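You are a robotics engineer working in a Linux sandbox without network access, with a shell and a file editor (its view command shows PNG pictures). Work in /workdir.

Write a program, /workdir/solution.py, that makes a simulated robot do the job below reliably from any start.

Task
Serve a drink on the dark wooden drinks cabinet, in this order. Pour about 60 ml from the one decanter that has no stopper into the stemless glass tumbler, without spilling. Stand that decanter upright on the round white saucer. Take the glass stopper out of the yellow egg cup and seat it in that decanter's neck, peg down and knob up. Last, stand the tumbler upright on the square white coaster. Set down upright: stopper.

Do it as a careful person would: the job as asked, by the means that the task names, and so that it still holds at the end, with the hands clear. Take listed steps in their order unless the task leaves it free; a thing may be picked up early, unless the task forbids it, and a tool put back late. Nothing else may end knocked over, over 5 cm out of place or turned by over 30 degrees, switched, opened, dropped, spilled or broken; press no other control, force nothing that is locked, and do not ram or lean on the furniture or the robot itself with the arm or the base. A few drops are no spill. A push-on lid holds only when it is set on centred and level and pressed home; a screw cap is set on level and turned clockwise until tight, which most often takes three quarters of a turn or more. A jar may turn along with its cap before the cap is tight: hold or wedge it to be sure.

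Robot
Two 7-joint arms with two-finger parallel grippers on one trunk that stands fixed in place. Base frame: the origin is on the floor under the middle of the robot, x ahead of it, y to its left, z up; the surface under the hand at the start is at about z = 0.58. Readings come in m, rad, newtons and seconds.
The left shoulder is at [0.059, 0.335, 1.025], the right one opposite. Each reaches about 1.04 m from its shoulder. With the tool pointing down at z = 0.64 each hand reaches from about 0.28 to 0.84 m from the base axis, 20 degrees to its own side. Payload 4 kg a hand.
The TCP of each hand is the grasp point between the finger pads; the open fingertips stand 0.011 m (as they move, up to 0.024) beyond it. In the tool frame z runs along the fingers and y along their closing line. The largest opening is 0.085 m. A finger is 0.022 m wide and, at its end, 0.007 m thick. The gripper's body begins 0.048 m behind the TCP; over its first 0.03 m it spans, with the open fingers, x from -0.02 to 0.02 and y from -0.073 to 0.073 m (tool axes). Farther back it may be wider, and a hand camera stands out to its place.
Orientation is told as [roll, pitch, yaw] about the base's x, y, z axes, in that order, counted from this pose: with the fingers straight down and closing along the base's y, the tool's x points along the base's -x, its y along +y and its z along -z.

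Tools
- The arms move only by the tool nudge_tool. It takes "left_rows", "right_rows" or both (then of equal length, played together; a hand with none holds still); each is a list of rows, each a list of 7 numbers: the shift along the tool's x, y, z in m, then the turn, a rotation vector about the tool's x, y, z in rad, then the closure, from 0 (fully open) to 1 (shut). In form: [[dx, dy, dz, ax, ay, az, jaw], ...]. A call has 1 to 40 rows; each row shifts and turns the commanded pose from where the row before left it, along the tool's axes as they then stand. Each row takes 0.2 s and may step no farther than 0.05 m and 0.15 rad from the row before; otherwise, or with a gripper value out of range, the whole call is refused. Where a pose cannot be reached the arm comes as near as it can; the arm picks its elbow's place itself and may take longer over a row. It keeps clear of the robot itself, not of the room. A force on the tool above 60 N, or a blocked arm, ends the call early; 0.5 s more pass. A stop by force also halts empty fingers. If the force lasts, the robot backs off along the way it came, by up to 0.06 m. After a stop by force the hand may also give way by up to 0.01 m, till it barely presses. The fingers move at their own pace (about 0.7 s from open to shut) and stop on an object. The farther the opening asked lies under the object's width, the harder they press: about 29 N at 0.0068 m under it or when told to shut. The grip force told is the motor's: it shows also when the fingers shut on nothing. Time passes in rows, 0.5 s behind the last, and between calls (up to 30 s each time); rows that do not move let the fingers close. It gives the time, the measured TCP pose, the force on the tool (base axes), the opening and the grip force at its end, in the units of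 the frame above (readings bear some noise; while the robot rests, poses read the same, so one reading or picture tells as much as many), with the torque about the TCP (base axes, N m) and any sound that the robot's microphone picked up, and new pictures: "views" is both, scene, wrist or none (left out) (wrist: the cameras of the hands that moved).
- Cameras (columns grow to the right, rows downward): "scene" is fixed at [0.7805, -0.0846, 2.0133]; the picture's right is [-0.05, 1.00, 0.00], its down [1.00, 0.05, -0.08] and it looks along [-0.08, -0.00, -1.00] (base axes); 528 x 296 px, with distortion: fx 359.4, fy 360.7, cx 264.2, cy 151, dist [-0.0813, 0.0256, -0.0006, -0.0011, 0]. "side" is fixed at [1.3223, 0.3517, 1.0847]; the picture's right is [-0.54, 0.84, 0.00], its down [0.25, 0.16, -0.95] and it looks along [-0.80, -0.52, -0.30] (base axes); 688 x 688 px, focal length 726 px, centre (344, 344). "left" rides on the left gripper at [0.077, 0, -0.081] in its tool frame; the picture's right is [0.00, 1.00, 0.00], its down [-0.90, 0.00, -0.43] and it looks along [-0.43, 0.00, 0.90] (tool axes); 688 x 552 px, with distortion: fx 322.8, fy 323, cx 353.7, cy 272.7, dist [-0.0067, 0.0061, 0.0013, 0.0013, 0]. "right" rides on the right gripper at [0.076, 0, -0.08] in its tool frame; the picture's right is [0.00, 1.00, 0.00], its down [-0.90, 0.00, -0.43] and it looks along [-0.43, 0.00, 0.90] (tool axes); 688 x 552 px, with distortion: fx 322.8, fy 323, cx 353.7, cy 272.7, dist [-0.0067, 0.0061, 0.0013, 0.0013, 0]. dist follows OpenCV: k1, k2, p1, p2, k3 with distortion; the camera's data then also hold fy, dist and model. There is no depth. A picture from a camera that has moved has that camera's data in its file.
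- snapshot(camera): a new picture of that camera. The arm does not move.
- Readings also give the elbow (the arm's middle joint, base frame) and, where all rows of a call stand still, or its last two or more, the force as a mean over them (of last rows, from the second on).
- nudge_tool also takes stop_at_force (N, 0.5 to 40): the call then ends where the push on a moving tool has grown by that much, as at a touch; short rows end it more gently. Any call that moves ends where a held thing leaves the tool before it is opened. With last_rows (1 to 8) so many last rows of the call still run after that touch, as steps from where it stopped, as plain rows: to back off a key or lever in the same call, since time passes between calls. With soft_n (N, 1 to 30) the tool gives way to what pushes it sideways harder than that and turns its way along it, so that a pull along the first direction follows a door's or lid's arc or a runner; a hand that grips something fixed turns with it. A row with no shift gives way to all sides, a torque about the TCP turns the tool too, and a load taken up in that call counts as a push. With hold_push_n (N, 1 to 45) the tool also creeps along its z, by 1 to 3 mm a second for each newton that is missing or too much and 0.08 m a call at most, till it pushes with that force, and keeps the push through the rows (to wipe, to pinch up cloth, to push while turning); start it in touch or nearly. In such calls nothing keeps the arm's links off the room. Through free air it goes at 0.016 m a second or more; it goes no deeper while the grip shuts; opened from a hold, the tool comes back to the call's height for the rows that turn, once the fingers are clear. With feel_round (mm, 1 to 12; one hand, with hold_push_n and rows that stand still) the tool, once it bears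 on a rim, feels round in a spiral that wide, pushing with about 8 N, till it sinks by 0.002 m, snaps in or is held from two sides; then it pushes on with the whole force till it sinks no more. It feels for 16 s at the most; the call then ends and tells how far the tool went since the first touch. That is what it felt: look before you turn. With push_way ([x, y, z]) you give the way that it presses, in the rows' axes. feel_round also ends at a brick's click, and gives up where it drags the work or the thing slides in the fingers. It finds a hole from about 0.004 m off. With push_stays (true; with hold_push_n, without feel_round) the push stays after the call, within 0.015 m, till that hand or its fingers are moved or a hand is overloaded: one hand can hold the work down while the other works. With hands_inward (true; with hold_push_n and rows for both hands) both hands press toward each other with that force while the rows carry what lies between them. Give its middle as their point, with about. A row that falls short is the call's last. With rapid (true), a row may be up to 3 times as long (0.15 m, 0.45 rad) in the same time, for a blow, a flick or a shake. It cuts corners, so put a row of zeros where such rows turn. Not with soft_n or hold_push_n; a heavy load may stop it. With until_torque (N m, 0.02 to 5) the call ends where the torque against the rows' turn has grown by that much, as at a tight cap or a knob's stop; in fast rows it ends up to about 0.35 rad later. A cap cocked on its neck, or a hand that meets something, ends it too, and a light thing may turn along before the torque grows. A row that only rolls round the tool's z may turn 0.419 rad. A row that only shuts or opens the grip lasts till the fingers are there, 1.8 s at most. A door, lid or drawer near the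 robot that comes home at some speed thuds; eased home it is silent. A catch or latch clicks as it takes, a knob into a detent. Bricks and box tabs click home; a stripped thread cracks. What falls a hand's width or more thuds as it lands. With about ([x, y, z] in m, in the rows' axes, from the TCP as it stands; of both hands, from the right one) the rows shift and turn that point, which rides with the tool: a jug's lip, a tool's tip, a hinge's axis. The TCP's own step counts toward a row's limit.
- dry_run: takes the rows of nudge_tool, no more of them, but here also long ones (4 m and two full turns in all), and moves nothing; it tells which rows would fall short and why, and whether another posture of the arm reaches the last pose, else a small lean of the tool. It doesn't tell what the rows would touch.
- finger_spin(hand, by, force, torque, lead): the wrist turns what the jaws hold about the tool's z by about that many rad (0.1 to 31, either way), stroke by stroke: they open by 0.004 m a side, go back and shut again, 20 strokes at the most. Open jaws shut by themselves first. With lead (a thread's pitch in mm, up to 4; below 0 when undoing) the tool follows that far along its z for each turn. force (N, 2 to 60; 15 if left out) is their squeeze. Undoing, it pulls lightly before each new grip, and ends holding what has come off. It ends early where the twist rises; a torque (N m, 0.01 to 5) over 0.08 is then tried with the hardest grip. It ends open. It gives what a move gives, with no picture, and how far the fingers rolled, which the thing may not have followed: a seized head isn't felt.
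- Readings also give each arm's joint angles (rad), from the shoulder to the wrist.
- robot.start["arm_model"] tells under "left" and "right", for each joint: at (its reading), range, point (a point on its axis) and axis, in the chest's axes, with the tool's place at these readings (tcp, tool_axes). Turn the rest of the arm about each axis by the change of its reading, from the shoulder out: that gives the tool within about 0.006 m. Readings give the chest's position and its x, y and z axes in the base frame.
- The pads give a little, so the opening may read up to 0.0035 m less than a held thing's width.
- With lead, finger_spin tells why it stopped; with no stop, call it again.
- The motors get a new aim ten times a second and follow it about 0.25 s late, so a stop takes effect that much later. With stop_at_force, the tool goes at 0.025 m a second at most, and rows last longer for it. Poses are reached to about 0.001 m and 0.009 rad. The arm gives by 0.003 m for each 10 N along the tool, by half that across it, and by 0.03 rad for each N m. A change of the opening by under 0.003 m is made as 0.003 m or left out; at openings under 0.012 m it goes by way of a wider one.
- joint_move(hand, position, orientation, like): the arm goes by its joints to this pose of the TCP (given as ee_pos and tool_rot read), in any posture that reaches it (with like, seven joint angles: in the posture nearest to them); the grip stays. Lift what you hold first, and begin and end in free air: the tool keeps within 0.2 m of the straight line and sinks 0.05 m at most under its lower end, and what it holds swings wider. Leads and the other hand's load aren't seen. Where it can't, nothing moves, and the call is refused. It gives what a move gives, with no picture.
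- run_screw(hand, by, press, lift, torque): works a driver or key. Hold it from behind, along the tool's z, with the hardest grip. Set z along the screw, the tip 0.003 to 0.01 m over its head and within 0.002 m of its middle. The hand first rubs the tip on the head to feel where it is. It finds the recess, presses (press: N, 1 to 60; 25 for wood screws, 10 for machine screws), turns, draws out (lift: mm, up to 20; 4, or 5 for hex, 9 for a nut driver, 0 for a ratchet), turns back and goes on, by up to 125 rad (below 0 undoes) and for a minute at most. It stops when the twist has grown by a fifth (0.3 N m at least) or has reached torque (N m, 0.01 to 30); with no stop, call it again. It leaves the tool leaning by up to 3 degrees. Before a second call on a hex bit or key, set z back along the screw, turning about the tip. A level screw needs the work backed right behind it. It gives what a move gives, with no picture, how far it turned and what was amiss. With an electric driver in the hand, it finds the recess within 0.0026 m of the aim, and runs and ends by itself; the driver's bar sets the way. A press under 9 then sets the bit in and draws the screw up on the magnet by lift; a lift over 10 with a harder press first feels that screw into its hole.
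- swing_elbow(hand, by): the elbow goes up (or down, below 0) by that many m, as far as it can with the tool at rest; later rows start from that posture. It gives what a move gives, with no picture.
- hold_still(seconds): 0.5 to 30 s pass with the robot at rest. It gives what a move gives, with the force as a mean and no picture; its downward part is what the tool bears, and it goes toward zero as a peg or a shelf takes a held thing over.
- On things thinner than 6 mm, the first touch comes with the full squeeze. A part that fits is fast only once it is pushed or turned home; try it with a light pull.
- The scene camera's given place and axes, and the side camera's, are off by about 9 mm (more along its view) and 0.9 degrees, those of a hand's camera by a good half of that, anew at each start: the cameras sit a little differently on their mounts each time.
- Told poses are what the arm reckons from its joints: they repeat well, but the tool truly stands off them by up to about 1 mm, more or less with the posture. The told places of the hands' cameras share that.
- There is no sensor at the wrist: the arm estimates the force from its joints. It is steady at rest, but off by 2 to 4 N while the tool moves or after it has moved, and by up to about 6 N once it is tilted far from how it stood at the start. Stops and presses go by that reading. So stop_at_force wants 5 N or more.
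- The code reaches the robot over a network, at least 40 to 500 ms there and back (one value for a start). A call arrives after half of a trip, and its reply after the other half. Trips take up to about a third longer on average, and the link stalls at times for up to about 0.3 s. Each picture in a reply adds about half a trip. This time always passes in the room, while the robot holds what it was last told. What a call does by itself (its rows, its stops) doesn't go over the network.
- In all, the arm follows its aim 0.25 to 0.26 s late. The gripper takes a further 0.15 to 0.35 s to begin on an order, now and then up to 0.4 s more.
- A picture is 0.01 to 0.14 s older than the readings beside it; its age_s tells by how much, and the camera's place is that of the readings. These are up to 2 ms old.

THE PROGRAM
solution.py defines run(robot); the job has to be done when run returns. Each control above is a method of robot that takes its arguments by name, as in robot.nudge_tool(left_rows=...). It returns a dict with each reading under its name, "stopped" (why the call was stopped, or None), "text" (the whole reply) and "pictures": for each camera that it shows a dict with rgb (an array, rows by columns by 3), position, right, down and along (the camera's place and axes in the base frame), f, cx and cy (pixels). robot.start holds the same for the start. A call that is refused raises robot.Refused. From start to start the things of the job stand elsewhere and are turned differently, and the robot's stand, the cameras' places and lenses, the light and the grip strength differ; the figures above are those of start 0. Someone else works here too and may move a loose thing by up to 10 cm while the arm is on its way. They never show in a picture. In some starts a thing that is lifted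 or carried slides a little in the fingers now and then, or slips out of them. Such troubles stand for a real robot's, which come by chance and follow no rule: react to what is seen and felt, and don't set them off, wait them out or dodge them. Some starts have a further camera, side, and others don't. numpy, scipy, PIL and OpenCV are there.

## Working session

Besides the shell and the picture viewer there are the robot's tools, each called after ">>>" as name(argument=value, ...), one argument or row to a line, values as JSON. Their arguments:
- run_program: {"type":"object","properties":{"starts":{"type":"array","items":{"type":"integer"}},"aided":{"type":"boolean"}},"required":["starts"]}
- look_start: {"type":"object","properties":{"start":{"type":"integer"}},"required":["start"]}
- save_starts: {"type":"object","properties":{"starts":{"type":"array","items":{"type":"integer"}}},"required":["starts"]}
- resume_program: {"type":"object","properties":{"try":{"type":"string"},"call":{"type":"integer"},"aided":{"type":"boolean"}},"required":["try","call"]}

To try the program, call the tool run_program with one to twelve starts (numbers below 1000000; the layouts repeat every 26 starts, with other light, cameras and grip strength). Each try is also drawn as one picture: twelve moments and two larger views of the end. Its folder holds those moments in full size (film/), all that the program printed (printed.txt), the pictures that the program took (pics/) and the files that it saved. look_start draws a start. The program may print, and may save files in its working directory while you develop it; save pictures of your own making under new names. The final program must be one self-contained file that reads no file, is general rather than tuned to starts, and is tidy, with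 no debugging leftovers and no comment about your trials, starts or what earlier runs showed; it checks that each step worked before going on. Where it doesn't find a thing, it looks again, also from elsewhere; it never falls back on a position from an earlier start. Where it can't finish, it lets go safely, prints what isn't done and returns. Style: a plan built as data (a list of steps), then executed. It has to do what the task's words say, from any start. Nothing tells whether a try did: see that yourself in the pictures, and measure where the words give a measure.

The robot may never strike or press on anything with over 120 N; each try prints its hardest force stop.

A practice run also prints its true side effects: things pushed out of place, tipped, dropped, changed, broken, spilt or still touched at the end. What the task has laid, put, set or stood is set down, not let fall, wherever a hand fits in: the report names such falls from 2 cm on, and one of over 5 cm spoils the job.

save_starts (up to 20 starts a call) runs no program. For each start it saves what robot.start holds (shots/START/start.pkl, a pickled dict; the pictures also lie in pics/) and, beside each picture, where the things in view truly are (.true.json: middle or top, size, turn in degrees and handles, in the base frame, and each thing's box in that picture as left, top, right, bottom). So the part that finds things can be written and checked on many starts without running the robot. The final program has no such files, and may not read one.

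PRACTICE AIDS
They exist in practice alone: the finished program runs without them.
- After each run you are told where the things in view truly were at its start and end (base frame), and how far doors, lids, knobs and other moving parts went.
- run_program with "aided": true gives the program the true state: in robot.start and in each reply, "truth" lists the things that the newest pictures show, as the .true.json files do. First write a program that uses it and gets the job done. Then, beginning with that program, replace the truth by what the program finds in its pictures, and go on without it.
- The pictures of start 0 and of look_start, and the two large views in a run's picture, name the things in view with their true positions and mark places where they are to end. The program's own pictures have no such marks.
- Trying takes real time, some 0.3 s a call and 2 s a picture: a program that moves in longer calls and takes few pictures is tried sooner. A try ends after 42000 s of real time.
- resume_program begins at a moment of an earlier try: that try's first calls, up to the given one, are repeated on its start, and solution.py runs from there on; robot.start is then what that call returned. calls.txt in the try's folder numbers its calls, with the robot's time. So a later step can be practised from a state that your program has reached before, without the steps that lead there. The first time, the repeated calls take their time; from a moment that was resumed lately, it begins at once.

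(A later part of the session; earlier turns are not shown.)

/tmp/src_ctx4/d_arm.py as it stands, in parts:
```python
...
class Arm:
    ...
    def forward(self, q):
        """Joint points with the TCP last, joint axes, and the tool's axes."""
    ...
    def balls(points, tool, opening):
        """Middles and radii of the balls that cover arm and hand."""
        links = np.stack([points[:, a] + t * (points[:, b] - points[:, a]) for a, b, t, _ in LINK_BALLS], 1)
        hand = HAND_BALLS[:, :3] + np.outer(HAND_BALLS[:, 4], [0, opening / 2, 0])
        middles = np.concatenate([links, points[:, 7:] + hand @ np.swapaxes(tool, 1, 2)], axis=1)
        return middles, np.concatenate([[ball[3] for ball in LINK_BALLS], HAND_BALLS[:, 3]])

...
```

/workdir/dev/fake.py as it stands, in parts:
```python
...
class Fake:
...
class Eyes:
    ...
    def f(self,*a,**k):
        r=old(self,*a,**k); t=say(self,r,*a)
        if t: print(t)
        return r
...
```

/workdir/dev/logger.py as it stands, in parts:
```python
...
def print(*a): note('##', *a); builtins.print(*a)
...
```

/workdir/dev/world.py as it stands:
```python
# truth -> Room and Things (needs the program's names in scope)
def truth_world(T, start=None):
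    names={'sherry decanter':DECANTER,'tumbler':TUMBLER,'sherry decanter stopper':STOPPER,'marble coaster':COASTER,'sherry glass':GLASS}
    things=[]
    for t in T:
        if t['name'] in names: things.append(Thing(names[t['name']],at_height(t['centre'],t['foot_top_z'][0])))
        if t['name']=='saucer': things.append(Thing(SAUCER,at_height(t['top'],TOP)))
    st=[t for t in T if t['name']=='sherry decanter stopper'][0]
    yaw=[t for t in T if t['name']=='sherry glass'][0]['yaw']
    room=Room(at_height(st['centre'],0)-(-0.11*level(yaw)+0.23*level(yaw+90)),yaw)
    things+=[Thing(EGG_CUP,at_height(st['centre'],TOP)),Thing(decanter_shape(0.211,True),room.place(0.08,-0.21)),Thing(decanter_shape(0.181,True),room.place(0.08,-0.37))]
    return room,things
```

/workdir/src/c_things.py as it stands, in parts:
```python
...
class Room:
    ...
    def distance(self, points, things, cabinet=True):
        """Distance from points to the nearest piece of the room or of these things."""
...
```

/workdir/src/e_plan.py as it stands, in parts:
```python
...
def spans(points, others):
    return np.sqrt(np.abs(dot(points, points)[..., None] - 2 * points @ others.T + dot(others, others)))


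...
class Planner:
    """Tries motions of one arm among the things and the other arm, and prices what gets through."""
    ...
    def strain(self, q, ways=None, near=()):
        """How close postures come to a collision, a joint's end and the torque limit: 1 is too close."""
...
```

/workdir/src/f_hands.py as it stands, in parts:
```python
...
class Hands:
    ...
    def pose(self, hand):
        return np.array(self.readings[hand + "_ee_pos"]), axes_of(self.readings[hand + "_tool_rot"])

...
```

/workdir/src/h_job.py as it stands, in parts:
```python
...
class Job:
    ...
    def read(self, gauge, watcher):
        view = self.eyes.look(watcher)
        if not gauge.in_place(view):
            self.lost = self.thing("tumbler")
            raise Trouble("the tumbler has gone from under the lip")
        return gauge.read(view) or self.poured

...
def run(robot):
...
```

```bash
cd /workdir && cat src/h_job.py
```

```text
# ------------------------------------------------------------------------------------ the job

NOBODY = (np.array([[-5.0, 0.0, 0.0]]), np.zeros(1))        # balls of an arm that is out of the way
DETOUR = 3.5                                                # price of setting a thing down on the way
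ATTEMPTS = 8                                                # at each step
STRAY = 0.11                                                # how far somebody else may move a thing
# Views of each hand over the cabinet: how far to its own side it looks, the camera's dips and its rolls.
SURVEY = ((0.32, (40, 50, 60), (0,)), (0.12, (55, 65), (180, 90, -90)), (-0.1, (35, 45, 55), (0, 180)), (0.24, (60, 70), (90, -90)))
# Where a peg is tried, one place after the other, about the place where its hole was seen.
PROBES = np.vstack([np.zeros(3), ring(0.002, 0, 6), ring(0.0038, 0, 12)])
SHORTFALL = 6                                               # ml that are not worth topping up
FIRST_TILT, LAST_TILT = 78, POUR_PATH[-1][0]                # between these the drink begins to run


@dataclass
class Hold:
    hand: str
    thing: Thing
    foot: np.ndarray                # in the tool frame
    up: np.ndarray
    width: float
    bearer: Thing                   # what it was taken from
    lifted: bool = False


class Option(namedtuple("Option", "hand ways bearer")):
    """The ways in which one hand can move a thing onto a bearer (None for the cabinet)."""

    @property
    def cost(self):
        return self.ways.cost.min(initial=np.inf)

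    def best(self):
        if not len(self.ways):
            raise Trouble("there is no way to move it from where it is")
        return self.ways.best(1)


def cheapest(options):
    return min(options, key=lambda option: option.cost)


def other(hand):
    return HANDS[hand == "left"]


def joined(*balls):
    return tuple(np.concatenate(part) for part in zip(*balls))


def keep_out(place, radius, height):
    """A stand-in for whatever may stand about a place."""
    return Thing(Shape("unknown", (), ((radius, height),), None, 0), place)


class Job:
    def __init__(self, robot):
        self.hands = Hands(robot)
        self.eyes = Eyes(self.hands)
        self.chance = np.random.default_rng(0)
        self.room, self.things = None, []
        self.hold, self.lost, self.setbacks = None, None, 0
        self.refused = {hand: np.zeros((0, 7)) for hand in HANDS}       # postures that the robot found no way to
        self.tilt, self.poured = 0.0, 0.0

    # ---- what is known

    def thing(self, name):
        return next(t for t in self.things if t.name == name)

    def standing(self, things=None):
        return [t for t in things or self.things if not (self.hold and t is self.hold.thing)]

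    def bearers(self, thing):
        """The things that are made to bear this one."""
        return [t for t in self.standing() if t.name in SEATS and SEATS[t.name].rider == thing.name]

    def bearer_of(self, thing):
        """The thing that this one stands on, or None for the cabinet."""
        return next((t for t in self.bearers(thing) if np.linalg.norm(t.seat - thing.foot) < 0.035), None)

    def planner(self, hand, others=NOBODY, things=None):
        """A planner for a hand as if it were empty. Plans that are yet to be begun keep something in reserve."""
        return Planner(self.hands.arms[hand], self.room, self.standing(things), others,
                       1.04 if self.hold or self.setbacks > 1 else 0.94, self.hands.width(hand))

    def loaded(self, hand):
        """A planner for a hand as it is."""
        planner = self.planner(hand)
        return planner.holding(self.hold.thing) if self.hold and self.hold.hand == hand else planner

    def present(self, hand):
        """The one way that consists of staying as the arm is."""
        q, (position, axes) = self.hands.joints(hand), self.hands.pose(hand)
        held = (self.hold.foot, self.hold.up) if self.hold and self.hold.hand == hand else (UP, UP)
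        arrays = [np.array([a]) for a in (q, position, axes, *held, 0.0, 0.0)]
        return Ways(*arrays, legs=(Leg("now", arrays[1], arrays[2], arrays[0]),))

    def body(self, hand):
        now = self.present(hand)
        return self.loaded(hand).body(now.q, now)

    def shaken(self, hand, ways):
        """The ways with their costs blurred, more after each setback, so that a new attempt goes differently."""
        refusals = (spans(ways.legs[0].q * LEVERS, self.refused[hand] * LEVERS) < 0.35).sum(axis=1)
        return replace(ways, cost=ways.cost + 2 * refusals + self.chance.uniform(0, 0.5 * self.setbacks, len(ways)))

    def free_spots(self, thing, count):
        """Open places on the cabinet that both arms get to best, and a price for each."""
        radius = thing.shape.bulk[0][0]
        spots = self.room.spots(0.03, radius + 0.025)
        gap = self.room.distance(spots + 0.004 * UP, [t for t in self.standing() if t is not thing], cabinet=False) - radius
        reach = np.sort([np.linalg.norm((spots - arm.shoulder)[:, :2], axis=1) for arm in self.hands.arms.values()], axis=0)
        prices = 10 * np.maximum(reach[1] - 0.78, 0) + 8 * np.abs(reach[0] - 0.68) + 25 * np.maximum(0.06 - gap, 0)
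        prices += self.chance.uniform(0, 0.2 + 0.3 * self.setbacks, len(spots))
        chosen = []
        for i in np.argsort(prices):
            if gap[i] > 0.02 and len(chosen) < count and all(apart(spots[i], spots[j]) > 0.055 for j in chosen):
                chosen.append(i)
        return spots[chosen].reshape(-1, 3), prices[chosen] - min(prices[chosen], default=0)

    # ---- moving an empty hand

    def travel(self, hand, ways):
        """Take an empty hand to the first leg of the best of these ways that it can get to; returns that way."""
        planner = self.planner(hand, self.body(other(hand)))
        ways = ways[planner.strain(ways.legs[0].q)[:, 0] <= 1.05]
        for _ in range(4 if len(ways) else 0):
            route, way = planner.transit(self.hands.joints(hand), self.shaken(hand, ways).best(24), self.chance)
            try:
                self.hands.swing(hand, route)
                return way
            except Refusal:
                self.refused[hand] = np.vstack([self.refused[hand], route[-1]])
        raise Trouble(f"there is no room for the {hand} hand")

    def park(self, hand, clear_of=NOBODY):
        """Raise an empty hand near its own shoulder."""
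        planner = self.planner(hand, joined(self.body(other(hand)), clear_of))
        side = 1 if hand == "left" else -1
        places = list(product((-30, 0, 30, 60), (0.4, 0.5), (0.0, 0.15)))
        position = np.array([planner.arm.shoulder + far * level(side * a) + z * UP for a, far, z in places])
        axes = np.array([facing(side * a, 60) for a, _, _ in places])
        self.travel(hand, planner.postures("park", position, axes, (-30, 0, 30)))

    def watch(self, hand, target, subjects, clear_of=NOBODY, unlike=(), **sights):
        """Put an empty hand where it sees a place, crosswise to other eyes and clear of the other arm. Tells if it could."""
        views = self.planner(hand, joined(self.body(other(hand)), clear_of)).views(target, subjects, **sights)
        if not len(views):
            self.park(hand, clear_of)
            return False
        sight = unit((camera_place(views.position, views.axes) - target) * [1, 1, 0])
        views.cost = views.cost + sum(1.5 * (sight @ unit((eye - target) * [1, 1, 0])) ** 2 for eye in unlike)
        self.travel(hand, views)
        return True

    # ---- looking

    def look(self, *cameras):
        self.hands.wait(0.5)
        return [self.eyes.look(camera) for camera in cameras]

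    def survey(self):
        """Find the cabinet, then look along it with both hands and find what stands on it."""
        views = self.look("scene", *HANDS * (self.setbacks > 0))
        self.room = self.eyes.find_cabinet(views)
        self.things = [keep_out(self.room.place(0, v), 0.2, 0.26) for v in np.arange(-0.4, 0.41, 0.1)]
        for hand, side in zip(HANDS, (1, -1)):
            self.park(other(hand))
            for along, dips, rolls in SURVEY:
                u, v = (-0.08, side * along) + self.chance.uniform(-0.06, 0.06, 2) * (self.setbacks > 0)
                if self.watch(hand, self.room.place(u, v), self.things, dips=dips, distances=(0.48, 0.56), rolls=rolls):
                    views += self.look(hand)
        self.things = self.eyes.find_all(views)
        self.room = self.eyes.room

    def look_round(self, hands, views, target, subjects, **sights):
        """These views and more of a place, each from a new side, by these hands in turn."""
        for hand in hands:
            if self.watch(hand, target, subjects, unlike=[view.eye for view in views], **sights):
                views = views + self.look(hand)
        return views

    def cleared(self, thing, views):
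        """The views without what other things hide of this one."""
        hiders = [t.foot + part for t in self.standing() if t not in (thing, *self.bearers(thing)) for part in t.slices()]
        if self.hold:
            position, axes = self.hands.pose(self.hold.hand)
            lean = swing_onto(UP, axes @ self.hold.up)
            hiders += [position + axes @ self.hold.foot + part @ lean.T for part in self.hold.thing.slices()]
        return [view.hidden_by([*view.hiders, *hiders]) for view in views]

    def locate(self, thing, views, reach):
        """The best match of a thing, on one of its bearers or on the cabinet within reach of its last place."""
        beside = [t for t in self.standing() if t is not thing and t.foot[2] < TOP + 0.003]
        found = [self.eyes.place(thing.shape, views, bearer.seat, 0.018) for bearer in self.bearers(thing)]
        found.append(self.eyes.place(thing.shape, views, at_height(thing.foot, TOP), reach, beside))
        return max(found, key=lambda match_and_foot: match_and_foot[0])

    def refined(self, thing, views, foot):
        """A decanter counts as standing right under its lip, since it may lean in a saucer."""
        if thing.shape is not DECANTER:
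            return foot
        return self.eyes.under_neck(views, foot, 0.021 if foot[2] > TOP + 0.003 else 0.006)

    def confirm(self, thing, views):
        """Make sure that the views show a thing in its place rather than elsewhere; returns where they show its foot."""
        views, clear = self.cleared(thing, views), thing.shape.clear
        seen = match(thing.shape.outline, thing.foot[None], UP, views)[1][0]
        fit, foot = self.eyes.place(thing.shape, views, thing.foot, 0.012)
        rival, elsewhere = self.locate(thing, views, STRAY)
        moved = rival > max(fit + 0.02 * (1 + self.setbacks), 0.7 * clear) and apart(elsewhere, thing.foot) > 0.022
        if moved or fit < 0.6 * clear * seen / (seen + 0.3):
            self.lost = thing
            raise Trouble(f"the {thing.name} is not to be seen in its place")
        return self.refined(thing, views, foot) if seen > 0.3 else thing.foot

    def correct(self, thing, views):
        """Confirm a thing and put its place right; returns by how much."""
        shift = self.confirm(thing, views) - thing.foot
        if np.linalg.norm(shift) > 0.014:
            self.lost = thing
            raise Trouble(f"the {thing.name} is off its place")
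        thing.foot = thing.foot + shift
        return shift

    def seek(self, lost):
        """Look from several sides for a lost thing, and for what stood under and on it."""
        pile = sorted((t for t in self.standing() if apart(t.foot, lost.foot) < 0.035), key=lambda t: t.foot[2])
        free = [hand for hand in HANDS if not (self.hold and self.hold.hand == hand)]
        for hand in free:
            now = self.present(hand)
            if len(self.planner(hand, self.body(other(hand))).follow(now, "rise", now.position + 0.15 * UP, now.axes)):
                self.hands.glide(hand, now.position[0] + 0.15 * UP, now.axes[0])
        unknown = keep_out(pile[-1].foot, STRAY + lost.shape.bulk[0][0], pile[-1].height)
        self.things.append(unknown)
        try:
            views = self.look_round((free * 4)[:4], [], at_height(lost.foot, TOP + 0.04), (*pile, unknown),
                                    dips=(45, 55, 65), distances=(0.44, 0.52)) + self.look("scene")
        finally:
            self.things.remove(unknown)
        for thing in pile:
            cleared = self.cleared(thing, views)
            found = (self.locate(thing, cleared, reach) for reach in (STRAY + 0.02, 2 * CABINET[1]))
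            foot = next((foot for fit, foot in found if fit > thing.shape.clear * (1 - 0.05 * self.setbacks)), None)
            if foot is None:
                raise Trouble(f"the {thing.name} is not to be found")
            thing.foot = self.refined(thing, cleared, foot)
        self.lost = None

    # ---- taking and setting down

    def fetching(self, thing, things):
        """For each hand that may take or has the thing: a planner that holds it, and the ways up to having it lifted."""
        if self.hold and self.hold.thing is thing:
            planner, now = self.planner(self.hold.hand, things=things).holding(thing), self.present(self.hold.hand)
            return [(self.hold.hand, planner, now if self.hold.lifted else planner.lift(now, self.hold.bearer))]
        bearer, planners = self.bearer_of(thing), [self.planner(hand, things=things) for hand in HANDS]
        return [(hand, planner.holding(thing),
                 planner.holding(thing).lift(self.shaken(hand, planner.grasp(thing, bearer)).best(250), bearer))
                for hand, planner in zip(HANDS, planners)]

    def delivery(self, thing, things, bearer, places=None, prices=0.0):
        """The best option to set a thing on a bearer, or on one of some places of the cabinet."""
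        places = np.array([bearer.seat]) if bearer else places
        return cheapest(Option(hand, planner.set_down(ways.best(60), places, bearer, prices), bearer)
                        for hand, planner, ways in self.fetching(thing, things))

    def imagined(self, thing, spot):
        """A thing as if it stood on a spot, and all things with it."""
        moved = Thing(thing.shape, spot)
        return moved, [moved if t is thing else t for t in self.things]

    def take(self, hand, thing, way):
        """Grasp a thing as this way begins."""
        grasp, bearer = GRASPS[thing.name], self.bearer_of(thing)
        position, axes = way.leg("grasp").position[0], way.leg("grasp").axes[0]
        self.park(hand)
        watched = self.watch(other(hand), thing.foot + 0.6 * thing.height * UP, (thing, bearer),
                             self.planner(hand).swept(way, "before", "grasp"), [camera_place(position, axes)])
        cameras = HANDS if watched else (hand,)
        self.hands.grip(hand, grasp.opening)
        self.travel(hand, way)
        try:
            position = position + self.correct(thing, self.look(*cameras))
< truncated lines 288-316 >
...xes = self.hands.pose(hold.hand)
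            hold.thing.foot, self.lost = at_height(position + axes @ hold.foot, TOP), hold.thing
            self.let_go()
            raise Trouble(f"the {hold.thing.name} slipped out of the fingers")

    def carry(self, way, *names):
        """Move the held thing along these legs of a way."""
        hold = self.hold
        for leg in way.legs:
            position, axes = self.hands.pose(hold.hand)
            off = np.linalg.norm(leg.position[0] - position) + 0.2 * np.linalg.norm(turn_between(axes, leg.axes[0]))
            if leg.name in names and off > 0.003:
                self.hands.glide(hold.hand, leg.position[0], leg.axes[0], speed=0.025 if leg.name == "draw" else 0.07)
                self.check_hold()
                hold.lifted = hold.lifted or leg.name != "draw"

    def over(self, place):
        """The tool's pose at which the held thing is upright with its foot at a place."""
        axes = righted(self.hands.pose(self.hold.hand)[1], self.hold.up)
        return place - axes @ self.hold.foot, axes

    def hover(self, place, height, speed=0.05):
        self.hands.glide(self.hold.hand, *self.over(place + height * UP), speed=speed)
        self.check_hold()

    def lower(self, place, force):
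        """Lower the held thing toward a place until it is borne, and tell how far above that place this is."""
        hand, (position, axes) = self.hold.hand, self.over(place)
        heights = [np.inf]
        while len(heights) < 5 and self.hands.touch(hand, position - 0.012 * UP, axes, force, speed=0.008):
            heights.append(self.hands.pose(hand)[0][2] - position[2])
            if heights[-1] < 0.006 or heights[-2] - heights[-1] < 0.002:
                break
        self.check_hold()
        return self.hands.pose(hand)[0][2] - position[2]

    def land(self, place, bearer):
        """Bring the held thing to rest on a place just below it. A peg is tried, lightly, until it finds its hole."""
        pegged, clear = bearer is not None and bearer.shape is DECANTER, 0.03
        for spot in place + (PROBES if pegged else PROBES[:1]):
            self.hover(spot, clear, speed=0.02)
            height = self.lower(spot, force=3 if pegged else 6)
            if -0.009 < height < (0.008 if pegged else 0.02):
                return spot
            clear = max(height, 0) + 0.006
            self.hover(spot, clear, speed=0.02)
            if not 0 < height < PEG - 0.005:
                break
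        self.hover(place, 0.05)
        self.lost = bearer
        raise Trouble(f"the {self.hold.thing.name} did not come to rest where it should")

    def put(self, way, bearer):
        """Set the held thing down as a way has it, on a bearer or on the cabinet."""
        hand, thing = self.hold.hand, self.hold.thing
        planner, down = self.loaded(hand), way.leg("down")
        place = down.position[0] + down.axes[0] @ way.foot[0]
        watch = partial(self.watch, other(hand), place + (0.02 + 0.3 * thing.height) * UP, (bearer,),
                        unlike=[camera_place(down.position[0], down.axes[0])],
                        hiders=self.planner(hand).swept(way, "above", "down"), **CLOSE_LOOK if thing.shape is STOPPER else {})
        watched = watch(clear_of=planner.swept(way, *(leg.name for leg in way.legs)))
        self.carry(way, "draw", "lift", "carry", "above")
        watched = watched or watch(clear_of=planner.swept(way, "above", "down", "away"))
        cameras = HANDS if watched else (hand, "scene")
        for _ in range(2):
            self.hover(place, CARRY_HEIGHTS[0])
            views = self.look(*cameras)
            self.eyes.see_in_hand(self.hold, views)
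            if bearer and thing.shape is STOPPER:
                self.confirm(bearer, views)
            elif bearer:
                place = place + self.correct(bearer, views)
        thing.foot = self.land(place, bearer)
        self.let_go()
        views = self.look(*cameras)
        if bearer and thing.shape is DECANTER:
            thing.foot = self.confirm(thing, views)
            views = self.look_round((other(hand), hand), views, thing.seat, (thing, bearer), **CLOSE_LOOK)
        thing.foot = self.confirm(thing, views)

    def move(self, thing, choose):
        """Take a thing, unless it is in hand, and set it down; choose gives the option to go by."""
        if not self.hold:
            option = choose()
            self.take(option.hand, thing, option.best())
        option = choose()
        if not len(option.ways) and not self.hold.lifted:
            self.let_go()
        self.put(option.best(), option.bearer)

    def aside(self, thing):
        """The best option to get a held thing out of the hand."""
        if thing.shape is STOPPER:
            return self.delivery(thing, self.things, self.thing("egg cup"))
        return self.delivery(thing, self.things, None, *self.free_spots(thing, 6))

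    def free_hands(self):
        if self.hold and self.hold.lifted:
            self.move(self.hold.thing, partial(self.aside, self.hold.thing))
        elif self.hold:
            self.let_go()

    def toward(self, thing, bearer):
        """The best option to bring a thing onto a bearer, or else to where it can be taken anew for that."""
        direct = self.delivery(thing, self.things, bearer)
        if thing.shape is STOPPER:
            return direct if len(direct.ways) or not self.hold else self.aside(thing)
        if direct.cost < DETOUR + 1.5:
            return direct
        spots, prices = self.free_spots(thing, 5)
        prices = prices + DETOUR + [self.delivery(*self.imagined(thing, spot), bearer).cost for spot in spots]
        return cheapest([direct, self.delivery(thing, self.things, None, spots, prices)])

    def stand(self, thing, on):
        """Stand a thing on another one, and do it again while it is seen to be off the middle."""
        thing, bearer = self.thing(thing), self.thing(on)
        if self.hold and self.hold.thing is not thing:
            self.free_hands()
        for moves in range(5):
            slack = min(0.008 + 0.002 * (moves + self.setbacks), 0.02)
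            if not self.hold and self.bearer_of(thing) is bearer and apart(thing.foot, bearer.foot) < slack:
                return
            self.move(thing, partial(self.toward, thing, bearer))
        raise Trouble(f"the {thing.name} does not stand on the {bearer.name}")

    # ---- pouring

    @staticmethod
    def gauging(planner, way, tumbler):
        """What the other hand has to keep clear of while this way of pouring is gone, and how it sees the level."""
        return planner.swept(way, "over", "tilt", "pour"), dict(
            target=tumbler.foot + 0.03 * UP, subjects=(tumbler,), hiders=planner.swept(way, "pour"), **LEVEL_LOOK)

    def pouring(self, tumbler, things):
        """The best option to pour into a tumbler, with the other hand watching, and to set the decanter down."""
        decanter, saucer, options = self.thing("decanter"), self.thing("saucer"), []
        for hand, planner, ways in self.fetching(decanter, things):
            ways = planner.pour(ways.best(80), tumbler)
            prices, untried = np.full(len(ways), np.inf), np.ones(len(ways), bool)
            for _ in range(8):
                if not untried.any() or ways.cost[untried].min() > (ways.cost + prices).min():
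                    break
                first = np.flatnonzero(untried)[np.argmin(ways.cost[untried])]
                clear_of, sights = self.gauging(planner, ways[[first]], tumbler)
                alike = (ways.choice == ways.choice[first]).all(axis=1)
                prices[alike] = self.planner(other(hand), clear_of, things).views(**sights).cost.min(initial=np.inf)
                untried &= ~alike
            ways = replace(ways, cost=ways.cost + prices)[np.isfinite(prices)].best(60)
            spots, prices = self.free_spots(decanter, 4)
            options += [Option(hand, planner.set_down(ways, np.array([saucer.seat]), saucer), saucer),
                        Option(hand, planner.set_down(ways.best(20), spots, None, prices + DETOUR + 0.5), None)]
        return cheapest(options)

    def make_room(self, cost):
        """Move the tumbler to where the pouring costs much less than this, if there is such a place. Tells if it did."""
        tumbler = self.thing("tumbler")
        spots, prices = self.free_spots(tumbler, 6)
        prices = prices + DETOUR + [self.pouring(*self.imagined(tumbler, spot)).cost for spot in spots]
        choose = partial(self.delivery, tumbler, self.things, None, spots, prices)
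        if choose().cost >= cost:
            return False
        self.move(tumbler, choose)
        return True

    def ready_to_pour(self, decanter, tumbler):
        """Get the decanter into a hand that can pour from it; returns the way to go on."""
        if self.hold and self.hold.thing is not decanter:
            self.free_hands()
        option = self.pouring(tumbler, self.things)
        if not self.hold and option.cost > DETOUR + 4 + self.setbacks and self.make_room(option.cost):
            option = self.pouring(tumbler, self.things)
        if not self.hold and len(option.ways):
            self.take(option.hand, decanter, option.ways.best(1))
            option = self.pouring(tumbler, self.things)
        if not len(option.ways):
            self.move(decanter, partial(self.aside, decanter))
            raise Trouble("there was no way to pour from where the things stood")
        return option.ways.best(1)

    def pour(self, ml):
        """Pour from the open decanter into the tumbler."""
        if self.poured > ml - SHORTFALL:
            return
        tumbler = self.thing("tumbler")
        way = self.ready_to_pour(self.thing("decanter"), tumbler)
        hand, watcher, planner = self.hold.hand, other(self.hold.hand), self.loaded(self.hold.hand)
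        legs = ("now", "draw", "lift", "rise", "over")
        if self.watch(watcher, tumbler.foot + 0.05 * UP, (tumbler,), planner.swept(way, *legs),
                      hiders=self.body(hand), dips=(40, 52, 64)):
            self.correct(tumbler, self.look(watcher))
        self.carry(way, *legs)
        clear_of, sights = self.gauging(planner, way, tumbler)
        if not self.watch(watcher, clear_of=clear_of, **sights):
            raise Trouble("the free hand cannot watch the tumbler")
        upright, tilted = way.leg("over").axes[0], way.leg("pour").axes[0]
        side = -np.sign(np.cross(upright @ way.up[0], tilted @ way.up[0]) @ upright[:, 2])
        tip = partial(self.tip, partial(pouring_pose, upright, self.hold.foot, self.hold.up, tumbler.foot + tumbler.height * UP, side))
        try:
            for tilt, speed in ((0, 12), (55, 12), (FIRST_TILT, 8)):
                tip(tilt, speed)
                views = self.look(watcher)
                self.confirm(tumbler, views)
            self.meter(tip, Gauge(tumbler, views[0]), watcher, ml)
        finally:
            if self.hold:
                tip(min(self.tilt, 55), 12)
                tip(0, 12)

    def tip(self, pose_at, tilt, speed):
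        """Tip the decanter over the tumbler to a tilt, at so many degrees a second."""
        count = min(40, 1 + int(abs(tilt - self.tilt) / (speed * ROW_TIME)))
        shares = (1 - np.cos(np.linspace(0, np.pi, count + 1)[1:])) / 2
        stopped = self.hands.trace(self.hold.hand, [pose_at(t) for t in self.tilt + shares * (tilt - self.tilt)])
        self.tilt = tilt
        self.check_hold()
        if stopped:
            raise Trouble(f"the pouring hand was stopped: {stopped}")

    def meter(self, tip, gauge, watcher, ml):
        """Tip on for a thin stream until the level is about to reach the mark; let it settle, and top it up if need be."""
        while True:
            flow = 0.0
            while self.poured + 1.5 * flow < ml:
                if self.tilt >= LAST_TILT:
                    raise Trouble("too little drink is seen to come")
                wanted, before, since = np.clip((ml - self.poured) / 7, 1.5, 4.5), self.poured, self.hands.time
                step = np.clip(0.1 * flow + 0.2 * (wanted - flow), -0.6, 0.9)
                tip(self.tilt + step, abs(step) / (3.5 * ROW_TIME) + 0.01)
                self.poured = self.read(gauge, watcher)
                flow += 0.5 * ((self.poured - before) / (self.hands.time - since) - flow)
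            running = self.tilt
            tip(running - 7, 15)
            self.hands.wait(3.5)
            self.poured = float(np.median([self.read(gauge, watcher) for _ in range(3)]))
            if self.poured > ml - SHORTFALL:
                return
            tip(running - 1, 4)

    def read(self, gauge, watcher):
        view = self.eyes.look(watcher)
        if not gauge.in_place(view):
            self.lost = self.thing("tumbler")
            raise Trouble("the tumbler has gone from under the lip")
        return gauge.read(view) or self.poured

    # ---- the course of the job

    def finish(self):
        """Take the hands away."""
        for hand in HANDS:
            self.park(hand)

    def accomplish(self, step):
        """Do a step, anew after each setback. Tells if it was done."""
        for self.setbacks in range(ATTEMPTS):
            try:
                self.check_hold()
                if self.lost:
                    self.seek(self.lost)
                step.action(self, **step.arguments)
                return True
            except Trouble as trouble:
                print(f"{step.text}: {trouble}")
        return False

    def stand_down(self):
        """Lower what is held straight down until something bears it, and let go."""
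        if self.hold:
            position, axes = self.hands.pose(self.hold.hand)
            self.lower(at_height(position + axes @ self.hold.foot, TOP), force=6)
            self.let_go()

    def give_up(self):
        """Leave everything as safely as may be."""
        for measure in (self.free_hands, self.stand_down, self.finish) if self.room else ():
            try:
                measure()
            except Trouble as trouble:
                print(trouble)


Step = namedtuple("Step", "text action arguments")
PLAN = [
    Step("find the things on the cabinet", Job.survey, {}),
    Step("pour about 60 ml into the tumbler", Job.pour, dict(ml=60)),
    Step("stand the decanter on the saucer", Job.stand, dict(thing="decanter", on="saucer")),
    Step("seat the stopper in the decanter", Job.stand, dict(thing="stopper", on="decanter")),
    Step("stand the tumbler on the coaster", Job.stand, dict(thing="tumbler", on="coaster")),
    Step("take the hands clear", Job.finish, {}),
]


def run(robot):
    job = Job(robot)
    for number, step in enumerate(PLAN):
        if not job.accomplish(step):
            job.give_up()
            print("not done:", "; ".join(step.text for step in PLAN[number:]))
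            return
    print(f"done, with about {job.poured:.0f} ml in the tumbler")
```

```bash
cd /workdir && sed -n 275,322p src/h_job.py; cat src/c_things.py
```

```text
    def take(self, hand, thing, way):
        """Grasp a thing as this way begins."""
        grasp, bearer = GRASPS[thing.name], self.bearer_of(thing)
        position, axes = way.leg("grasp").position[0], way.leg("grasp").axes[0]
        self.park(hand)
        watched = self.watch(other(hand), thing.foot + 0.6 * thing.height * UP, (thing, bearer),
                             self.planner(hand).swept(way, "before", "grasp"), [camera_place(position, axes)])
        cameras = HANDS if watched else (hand,)
        self.hands.grip(hand, grasp.opening)
        self.travel(hand, way)
        try:
            position = position + self.correct(thing, self.look(*cameras))
            self.hands.glide(hand, position - 0.05 * axes[:, 2], axes)
            position = position + self.correct(thing, self.look(*cameras))
            self.hands.glide(hand, position - 0.045 * axes[:, 2], axes)
            met = self.hands.touch(hand, position, axes, force=10)
            if not met:
                self.hands.grip(hand, 0.0)
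            if met or abs(self.hands.width(hand) - grasp.width) > 0.006:
                self.lost = thing
                raise Trouble(f"the {thing.name} did not come between the fingers")
        except Trouble:
            self.hands.grip(hand, grasp.opening)
            self.hands.glide(hand, position - 0.10 * axes[:, 2], axes)
            raise
        position, axes = self.hands.pose(hand)
        foot, up = np.array([thing.foot - position, UP]) @ axes * [1, 0, 1]         # the pads centre and align it
        self.hold = Hold(hand, thing, foot, unit(up), self.hands.width(hand), bearer)

    def let_go(self):
        """Open the fingers and draw them back."""
        hold, self.hold = self.hold, None
        self.hands.grip(hold.hand, GRASPS[hold.thing.name].opening)
        position, axes = self.hands.pose(hold.hand)
        self.hands.glide(hold.hand, position - 0.10 * axes[:, 2], axes, speed=0.05)

    def check_hold(self):
        """Make sure that what was taken is still between the fingers."""
        hold = self.hold
        if hold and self.hands.width(hold.hand) < hold.width - 0.008:
            position, axes = self.hands.pose(hold.hand)
            hold.thing.foot, self.lost = at_height(position + axes @ hold.foot, TOP), hold.thing
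            self.let_go()
            raise Trouble(f"the {hold.thing.name} slipped out of the fingers")

    def carry(self, way, *names):
        """Move the held thing along these legs of a way."""


# ------------------------------------------------------------------------------------ the things

# profile: (height, radius) from the foot up. bulk: (radius, top) of cylinders that enclose it.
# clear: how well its outline matches at least where it is in plain sight.
Shape = namedtuple("Shape", "name profile bulk outline clear")
# How a thing is taken: the height of the grasp over its foot, how far the TCP stays short of its
# axis, the dips of the fingers, their opening before and on it, and the weight to reckon with.
Grasp = namedtuple("Grasp", "height short dips opening width weight")
# What a thing is made to bear, and how high that stands with its foot over the bearer's foot.
Seat = namedtuple("Seat", "rider height")
KNOB = (0.05, 0.0185)               # height and radius of a stopper's knob
PEG = 0.025                         # length of its peg
BOWL = ((0.012, 0.0333), (0.092, 0.0372))       # height and radius of the tumbler's inside, at its floor and rim


def decanter_shape(height, stoppered):
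    body = [(z * (height - 0.05) / 0.151, r) for z, r in (
        (0, 0.052), (0.082, 0.052), (0.105, 0.044), (0.125, 0.033), (0.151, 0.0155))]
    profile = (*body, (height - 0.014, 0.0155), (height, 0.0215))
    outline = Round([((0.008, 0.052), *profile[1:])], [(0.002, 0.048, 150), (height - 0.001, 0.021, 360)],
                    ball=(height - PEG + KNOB[0], KNOB[1], 280) if stoppered else None)
    bulk = ((0.053, 0.10), (0.04, 0.135), (0.025, height + 0.045) if stoppered else (0.022, height))
    return Shape("stoppered decanter" if stoppered else "decanter", profile, bulk, outline, 0.2)


DECANTER = decanter_shape(0.201, stoppered=False)
# Its neck shows as edges, as a flare that is dark at both sides, and as a dark band under the front of the lip.
NECK = (Round([((0.151, 0.016), (0.187, 0.016), (0.199, 0.022))], [(0.1985, 0.0215, 360)], step=0.004),
        Round([((0.188, 0.0165), (0.198, 0.0215))], colour="dark", step=0.002),
        Round(rings=[(0.199, 0.021, 130)], colour="light", step=0.003))
TUMBLER = Shape("tumbler", ((0, 0.0355), (0.092, 0.04)), ((0.04, 0.092),),
                Round([((0.002, 0.0355), (0.092, 0.04))], [(0.001, 0.0355, 160), (0.092, 0.039, 360)]), 0.22)
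STOPPER = Shape("stopper", ((0, 0.011), (PEG, 0.011), (PEG, 0.024), (0.03, 0.024), KNOB, (0.069, 0.005)),
                ((0.024, 0.032), (0.018, 0.069)), Round(rings=[(0.027, 0.024, 260)], ball=(*KNOB, 360), step=0.004), 0.25)
EGG_CUP = Shape("egg cup", ((0, 0.022), (0.062, 0.025)), ((0.025, 0.062),),
                Round([((0.003, 0.0205), (0.017, 0.01), (0.032, 0.021), (0.045, 0.0245), (0.06, 0.025))],
                      [(0.003, 0.0205, 170), (0.045, 0.0235, 100)], colour="yellow", step=0.004), 0.15)
SAUCER = Shape("saucer", ((0, 0.035), (0.017, 0.066)), ((0.066, 0.017),),
               Round(rings=[(0.0135, 0.0664, 360)], colour="white", step=0.008), 0.3)
COASTER = Shape("coaster", ((0, 0.045), (0.008, 0.045)), ((0.06, 0.008),), Slab((0.0443, 0.0443), 0.0075, "white"), 0.3)
GLASS = Shape("stemmed glass", ((0, 0.026), (0.11, 0.026)), ((0.027, 0.11),),
              Round([((0.065, 0.021), (0.11, 0.025))], [(0.002, 0.026, 360), (0.11, 0.025, 360)]), 0.22)

GRASPS = {"decanter": Grasp(0.173, 0.0, (0, 7), 0.075, 0.032, 12.6),
          "stopper": Grasp(0.051, 0.006, (30, 50, 70, 88), 0.065, 0.039, 1.0),
          "tumbler": Grasp(0.069, 0.003, (12, 25, 40), OPENING, 0.077, 3.0)}
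SEATS = {"saucer": Seat("decanter", 0.008), "coaster": Seat("tumbler", 0.008),
         "egg cup": Seat("stopper", 0.037), "decanter": Seat("stopper", 0.176)}


@dataclass(eq=False)
class Thing:
    shape: Shape
    foot: np.ndarray

    @property
    def name(self):
        return self.shape.name

    @property
    def height(self):
        return self.shape.profile[-1][0]

    @property
    def seat(self):
        return self.foot + SEATS[self.name].height * UP

    def slices(self):
        """Convex bodies that make it up, as points about its foot."""
        rings = [ring(radius, z, 12) for z, radius in self.shape.profile]
        return [np.vstack(pair) for pair in zip(rings, rings[1:])]


class Room:
    """What does not move, as blocks in the cabinet's frame: u toward the wall, v to the left."""

    def __init__(self, middle, heading):
        self.middle, self.heading = at_height(middle, 0.0), heading
        self.axes = np.array([level(heading), level(heading + 90), UP])
        self.blocks = [self.block(*b) for b in (
            ((0, 0), 0, CABINET, 0.0, TOP),                     # the cabinet
            ((0.708, 0), 0, (0.5, 3.0), 0.0, 3.0),              # the wall
            ((0.665, 0), 0, (0.5, 3.0), 0.98, 3.0),             # the picture on it
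            ((-0.883, 0.711), 26.6, (0.45, 0.45), 0.0, 0.90))]  # the armchair
        self.blocks.append((np.array([0.035, 0, 0.38]), np.eye(3), np.array([0.14, 0.485, 0.38])))  # the robot's beam
        self.posts = [(-0.05, 0.0, 0.06, 2.0), (0.059, 0.335, 0.06, 1.0), (0.059, -0.335, 0.06, 1.0)]

    def block(self, middle, heading, half, bottom, top):
        heading += self.heading
        return (self.place(*middle, (top + bottom) / 2), np.array([level(heading), level(heading + 90), UP]),
                np.array([*half, (top - bottom) / 2]))

    def place(self, u, v, z=TOP):
        return self.middle + np.array([u, v, z]) @ self.axes

    def inside(self, places):
        """How far places lie inside the edges of the cabinet's top."""
        return (CABINET - np.abs((places - self.middle) @ self.axes[:2].T)).min(axis=-1)

    def spots(self, step, margin):
        us, vs = (np.linspace(margin - h, h - margin, round(2 * (h - margin) / step) + 1) for h in CABINET)
        return np.array([self.place(u, v) for u in us for v in vs])

    def distance(self, points, things, cabinet=True):
        """Distance from points to the nearest piece of the room or of these things."""
        points = points.astype(np.float32)
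        x, y, z = np.moveaxis(points, -1, 0).copy()
        nearest = np.full(x.shape, np.inf, np.float32)
        for middle, axes, half in self.blocks[0 if cabinet else 1:]:
            sides = [np.abs(float(a) * x + float(b) * y + float(c) * z - float(middle @ (a, b, c))) - float(h)
                     for (a, b, c), h in zip(axes, half)]
            nearest = np.minimum(nearest, outside(*sides))
        for cx, cy, radius, top in self.posts + [(*t.foot[:2], r, t.foot[2] + h) for t in things for r, h in t.shape.bulk]:
            across = np.sqrt((x - float(cx)) ** 2 + (y - float(cy)) ** 2)
            nearest = np.minimum(nearest, outside(across - radius, z - float(top)))
        return nearest


def outside(*sides):
    """Signed distance to a body, from the signed distances to its faces."""
    deepest = sides[0]
    for side in sides[1:]:
        deepest = np.maximum(deepest, side)
    return np.sqrt(sum(np.maximum(side, 0) ** 2 for side in sides)) + np.minimum(deepest, 0)
```

```bash
cd /workdir && cat dev/fake.py dev/fakeall.sh dev/build.sh; cat dev/logger.py
```

```text
# kinematic stand-in robot with perfect eyes, for the job logic. args: layouts; env MOVE=seed moves one thing on the way
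import sys, os, glob, time, builtins, numpy as np
sys.path.insert(0,'/workdir/dev'); import truth
for _f in sorted(glob.glob('/workdir/src/[a-h]_*.py')): exec(compile(open(_f).read(),_f,'exec'))
exec(open('/workdir/dev/world.py').read())
class Fake:
    class Refused(Exception): pass
    def __init__(s,i,seed):
        s.start,T=truth.load(i); s.room,s.things=truth_world(T); s.rng=np.random.default_rng([i,seed])
        s.arms={h:Arm(s.start['arm_model'][h],np.array(s.start['chest position'])) for h in HANDS}
        s.q={h:np.array(s.start[h+'_joint angles']) for h in HANDS}; s.w=dict.fromkeys(HANDS,0.085); s.held=None; s.n=0
        s.victim=s.get(s.rng.choice(['decanter','tumbler','saucer','coaster'])) if seed else None
    def get(s,name): return next(t for t in s.things if t.name==name)
    def reply(s,stopped=None):
        r=dict(stopped=stopped,t=s.n); s.n+=1
        for h in HANDS:
            p,R=s.arms[h].pose(s.q[h]); r.update({h+'_ee_pos':p,h+'_tool_rot':angles_of(R),h+'_joint angles':s.q[h],h+'_gripper_width':s.w[h],h+'_ft_force':0,h+'_grip_force':0})
            v=s.victim
            if v and apart(p,v.foot)<0.11 and p[2]<TOP+0.3 and not (s.held and s.held[1] is v):
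                for _ in range(200):
                    f=v.foot+s.rng.uniform(0.04,0.1)*level(s.rng.uniform(0,360)); r0=v.shape.bulk[0][0]
                    if s.room.inside(f)>r0+0.01 and apart(f,p)>0.1 and s.room.distance(f[None]+0.004*UP,[t for t in s.things if t is not v],cabinet=False)[0]>r0+0.015:
                        print('MOVED',v.name); v.foot=f; break
                s.victim=None
        return r
    def hold_still(s,seconds): return s.reply()
    def joint_move(s,hand,position,orientation,like): s.q[hand]=np.array(like); return s.reply()
    def nudge_tool(s,left_rows=None,right_rows=None,stop_at_force=None):
        h='left' if left_rows else 'right'; rows=left_rows or right_rows; assert len(rows)<=40
        p,R=s.arms[h].pose(s.q[h])
        for r in rows:
            assert np.linalg.norm(r[:3])<=0.05 and np.linalg.norm(r[3:6])<=0.15,r
            p=p+R@r[:3]; R=R@turn(r[3:6]); s.q[h]=s.arms[h].approach(s.q[h][None],p[None],R[None],4)[0][0]
            if s.held and s.held[0]==h:
                t=s.held[1]; t.foot=p+R@s.held[2]
                z=max([TOP]+[b.seat[2] for b in s.things if b.name in SEATS and SEATS[b.name].rider==t.name and apart(b.foot,t.foot)<0.02])
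                if stop_at_force and t.foot[2]<z+0.002: t.foot[2]=z; return s.reply('touch')
            if r[6]==1 and not s.held:
                for t in s.things:
                    if t.name in GRASPS and apart(t.foot,p)<0.015 and abs(t.foot[2]+GRASPS[t.name].height-p[2])<0.015: s.held=(h,t,(t.foot-p)@R); s.w[h]=GRASPS[t.name].width
            elif r[6]<1:
                if s.held and s.held[0]==h: s.held=None
                s.w[h]=0.085*(1-r[6])
        return s.reply()
class Sight:
    def __init__(s,eye): s.eye=eye; s.hiders=[]
    def hidden_by(s,h): return s
def match(*a): return [1.0],[1.0]
class Eyes:
    def __init__(s,hands): s.hands=hands; s.f=hands.robot; s.room=s.f.room
    def look(s,c): return Sight(camera_place(*s.hands.pose(c)) if c in HANDS else 2*UP)
    def find_cabinet(s,views): return s.room
    def find_all(s,views): print('views',len(views)); return [Thing(t.shape,t.foot.copy()) for t in s.f.things]
    def place(s,shape,views,about,reach,others=()):
        f=s.f.get(shape.name).foot
        return (1.0,f.copy()) if apart(f,about)<reach+0.005 and abs(f[2]-about[2])<0.004 else (0.0,about)
    def see_in_hand(s,*a): pass
    def under_neck(s,views,foot,reach): return foot
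def meter(self,tip,g,w,ml): tip(105,10); self.poured=60
Job.meter=meter; Gauge=lambda *a:None
def spy(name,say):
    old=getattr(Job,name)
    def f(self,*a,**k):
        r=old(self,*a,**k); t=say(self,r,*a)
        if t: print(t)
        return r
    setattr(Job,name,f)
spy('take',lambda j,r,hand,thing,way:f'{hand[0].upper()}:{thing.name[:3]} {way.cost[0]:.1f}')
spy('put',lambda j,r,way,b:f'>{b.name[:3] if b else "cab"}')
spy('watch',lambda j,r,*a:None if r else 'NOWATCH')
for i in [int(a) for a in sys.argv[1:]] or range(26):
    out=[]; print=lambda *a:out.append(' '.join(map(str,a)))
    f=Fake(i,int(os.environ.get('MOVE',0))); t=time.time(); run(f)
    print=builtins.print
    print(i,f.n,round(time.time()-t),' '.join(o if ': ' not in o or o.startswith('not') else '['+o.split(': ',1)[1][:48]+']' for o in out if not o.startswith('done')),flush=True)
export MALLOC_TRIM_THRESHOLD_=1000000000 MALLOC_MMAP_THRESHOLD_=1000000000 OMP_NUM_THREADS=1 OPENBLAS_NUM_THREADS=1; cd /workdir
(timeout 570 python3 dev/fake.py 0 1 2 3 4 5 6 7 8 9 10 11 12 > /tmp/f1 2>&1 &  timeout 570 python3 dev/fake.py 13 14 15 16 17 18 19 20 21 22 23 24 25 > /tmp/f2 2>&1; wait); cat /tmp/f1 /tmp/f2 | cut -c1-420
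#!/bin/bash
cd /workdir
case $1 in
 dev) cat src/[a-h]_*.py dev/logger.py > solution.py;;
 final) cat src/[a-h]_*.py > solution.py;;
esac
python3 -c "import ast;ast.parse(open('/workdir/solution.py').read())" && wc -l solution.py


import pickle, time, traceback, inspect, builtins
NOTES = []
def note(*a): NOTES.append(' '.join(str(x) for x in a))
def print(*a): note('##', *a); builtins.print(*a)
TRUE = {'decanter': 'sherry decanter', 'tumbler': 'tumbler', 'stopper': 'sherry decanter stopper', 'coaster': 'marble coaster', 'saucer': 'saucer', 'egg cup': 'egg cup'}
def mm(v): return '(' + ' '.join('%.1f' % x for x in 1000 * np.asarray(v)) + ')'
class Logged:
    """dev only: keeps replies, pictures and truth"""
    def __init__(s, robot):
        s.r = robot; s.start = robot.start; s.Refused = robot.Refused; s.log = []; s.shots = []; s.known = []; s.state = {}; s.job = None
        s.keep('start', {}, robot.start)
    def true(s, name):
        return next((t for t in s.known if t['name'] == TRUE.get(name, name)), None)
    def keep(s, name, kw, r):
        s.state.update({k: v for k, v in r.items() if k not in ('pictures', 'truth', 'text')})
        T = r.get('truth') or []
        tag = '/'.join(f.function for f in inspect.stack(0)[2:12] if f.function not in ('call', 'f', '<listcomp>', 'run', 'picture', 'trace', 'plain_run', '<module>', 'accomplish', 'look', 'spied'))
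        hold = s.job and s.job.hold
        for t in T:
            old = [o for o in s.known if o['name'] == t['name']]; c = lambda t: np.array(t.get('centre', t.get('top')))
            if old and not (hold and TRUE[hold.thing.name] == t['name']) and t['name'] not in ('blue-rimmed saucer', 'wine glass'):
                o = min(old, key=lambda o: np.linalg.norm(c(o) - c(t)))
                if np.linalg.norm(c(o) - c(t)) > 0.012 and (t['name'] != 'sherry glass' or apart(c(o), c(t)) < 0.11):
                    note('TRUEMOVE', len(s.log), tag, t['name'], c(o), c(t), 'tilt', t.get('tilt'), 'tcp', np.round([np.linalg.norm(c(o) - s.state[h + '_ee_pos']) for h in HANDS], 2))
        names = {t['name'] for t in T if t['name'] != 'sherry glass'}
        new = [t for t in T if t['name'] == 'sherry glass']
        s.known = [t for t in s.known if t['name'] not in names and not (t['name'] == 'sherry glass' and any(apart(t['centre'], n['centre']) < 0.11 for n in new))] + list(T)
        s.log.append((name, tag, kw, {k: v for k, v in r.items() if k not in ('pictures',)}))
        for c, p in (r.get('pictures') or {}).items():
            s.shots.append(dict(p, rgb=cv2.imencode('.png', p['rgb'])[1], camera=c, tag=tag, call=len(s.log) - 1, truth=T, known=list(s.known), state=dict(s.state),
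                                mounts=s.job and dict(s.job.eyes.mounts), things=s.job and [(t.name, t.foot.copy()) for t in s.job.things],
                                hold=hold and (hold.hand, hold.thing.name, hold.foot, hold.up)))
        if r.get('stopped') and ('stop_at_force' not in kw or 'changed by as much' not in r['stopped']): note('STOPPED', len(s.log) - 1, tag, r['stopped'][:150])
    def __getattr__(s, name):
        def f(**kw):
            try: r = getattr(s.r, name)(**kw)
            except s.Refused as e:
                note('REFUSED', len(s.log), name, kw.get('hand'), np.round(kw.get('like', 0), 2), str(e)[:80]); raise
            s.keep(name, kw, r); return r
        return f
def spy(cls, name, say):
    old = getattr(cls, name)
    def spied(self, *a, **k):
        r = old(self, *a, **k)
        try: text = say(self, r, *a, **k)
        except Exception as e: text = None
        if text: note(len(LOG.log) - 1, name, text)
        return r
    setattr(cls, name, spied)
def miss(name, foot):
    t = LOG.true(name)
    return mm((foot - np.array(t.get('centre', t.get('top'))))[:2]) + (' tilt %d' % t['tilt'] if t.get('tilt') else '') if t else ''
def said_hand(e, fit, hold, views):
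    p, R = e.hands.pose(hold.hand); t = LOG.true(hold.thing.name); up = R @ hold.up
    return f"{hold.thing.name} {fit:.2f} tilt {np.degrees(np.arccos(min(up[2], 1))):.1f} " + (f"true {t['tilt']} err {mm(p + R @ hold.foot + up * hold.thing.height / 2 - t['centre'])}" if t else '') + f" w {e.hands.width(hold.hand)}"
spy(Eyes, 'find_all', lambda e, r, views: f'{len(views)} views; ' + '; '.join(t.name[:7] + miss(t.name, t.foot) for t in r))
spy(Job, 'confirm', lambda j, r, thing, views: f"{thing.name} {''.join(v.camera[0] for v in views)} fit {j.eyes.place(thing.shape, j.cleared(thing, views), thing.foot, 0.012)[0]:.2f} shift {mm((r - thing.foot)[:2])} err {miss(thing.name, r)}")
spy(Eyes, 'see_in_hand', said_hand)
spy(Job, 'lower', lambda j, r, *a, **k: '%.1f' % (1000 * r))
spy(Job, 'take', lambda j, r, hand, thing, way: f"{hand} {thing.name} dip {np.degrees(np.arcsin(-j.hands.pose(hand)[1][2, 2])):.0f} draw {1000 * apart(way.leg('lift').position[0], way.leg('grasp').position[0]):.0f} cost {way.cost[0]:.1f} w {j.hands.width(hand)} f {j.hands.readings[hand + '_grip_force']} " + said_hand(j.eyes, 0, j.hold, []))
spy(Job, 'watch', lambda j, r, *a, **k: None if r else 'NOWATCH')
spy(Job, 'seek', lambda j, r, t: t.name + ' err ' + miss(t.name, t.foot))
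spy(Job, 'read', lambda j, r, g, w: f"t {j.hands.time:.1f} tilt {j.tilt:.1f} ml {r:.0f} true {(LOG.true('decanter') or {}).get('tilt')}")
plain_run, plain_init = run, Job.__init__
def init(self, robot): plain_init(self, robot); robot.job = self
Job.__init__ = init
def run(robot):
    global LOG
    LOG = Logged(robot)
    try:
        plain_run(LOG)
        for c in (*HANDS, 'scene'): LOG.snapshot(camera=c)
    except Exception:
        print(traceback.format_exc())
    finally:
        note('calls', len(LOG.log), 'pictures', len(LOG.shots), 't', LOG.state['t'], 'cpu', round(time.process_time()))
        for n in TRUE: note('END', n, LOG.true(n) and {k: v for k, v in LOG.true(n).items() if k in ('centre', 'top', 'tilt')})
        pickle.dump(dict(log=LOG.log, shots=LOG.shots), open('dump.pkl', 'wb')); open('notes.txt', 'w').write('\n'.join(NOTES) + '\n')
```

```bash
cd /workdir && cat > /tmp/dbg.py <<'EOF'
import sys,traceback
src=open('/workdir/dev/fake.py').read().split("for i in [int(a)")[0]
exec(src)
old=Planner.transit
def tr(self,start,ways,chance):
    try: return old(self,start,ways,chance)
    except Trouble:
        st=self.strain(start[None]); p,R=self.arm.pose(start)
        print('FAIL',[f.name for f in traceback.extract_stack()][-8:-1],'start strain',st.round(2),'p',p.round(3),'z',R[:,2].round(2),'q',start.round(2),len(ways),'end strain',self.strain(ways.legs[0].q).max(axis=0).round(2))
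        pts,_,tool=self.arm.forward(start[None]); m,r=self.arm.balls(pts,tool,self.opening)
        for t in self.things:
            g=(self.room.distance(m,[t])-r).min()
            if g<0.05: print('   ',t.name,t.foot.round(3),round(float(g),3))
        print('   room',(self.room.distance(m,[])-r).min().round(3),'other',((spans(m,self.other_arm[0])-self.other_arm[1]).min(axis=2)-r).min().round(3))
        raise SystemExit
Planner.transit=tr
for i in sys.argv[1:]:
    try: run(Fake(int(i),0))
    except SystemExit: pass
EOF
export OMP_NUM_THREADS=1 OPENBLAS_NUM_THREADS=1; (python3 /tmp/dbg.py 0 4 > /tmp/o1 2>&1 & python3 /tmp/dbg.py 8 17 >/tmp/o2 2>&1; wait); cat /tmp/o1 /tmp/o2
```

```text
views 9
R:dec 4.2
>sau
FAIL ['accomplish', 'stand', 'move', 'f', 'take', 'park', 'travel'] start strain [[0. 0. 0.]] p [ 0.665 -0.169  0.765] z [ 0.76 -0.62  0.18] q [ 1.02  1.65  0.44  1.26 -1.79 -1.36  0.3 ] 24 end strain [0.35 0.43 0.  ]
   room 0.058 other 0.071
views 9
NOWATCH
L:dec 1.9
FAIL ['move', 'f', 'put', 'look_round', 'f', 'watch', 'travel'] start strain [[0.41 0.   0.  ]] p [0.708 0.307 0.773] z [ 0.72  0.69 -0.12] q [ 0.88  1.45  0.6   1.56 -1.69 -0.86  0.19] 24 end strain [0.04 0.29 0.  ]
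   room 0.065 other 0.055
views 9
R:dec 8.0
>sau
FAIL ['accomplish', 'stand', 'move', 'f', 'take', 'park', 'travel'] start strain [[0.03 0.12 0.  ]] p [ 0.77  -0.145  0.825] z [ 0.5  -0.76 -0.41] q [ 0.94  1.65  1.54  0.66 -0.45  1.27 -0.17] 24 end strain [0.42 0.38 0.  ]
   room 0.058 other 0.069
views 9
R:dec 3.4
>sau
FAIL ['accomplish', 'stand', 'move', 'f', 'take', 'park', 'travel'] start strain [[0.07 0.   0.  ]] p [ 0.71  -0.158  0.825] z [ 0.49 -0.77 -0.41] q [ 1.14  1.65  1.53  1.02 -0.48  1.12 -0.1 ] 24 end strain [0.43 0.38 0.  ]
   room 0.058 other 0.068
```

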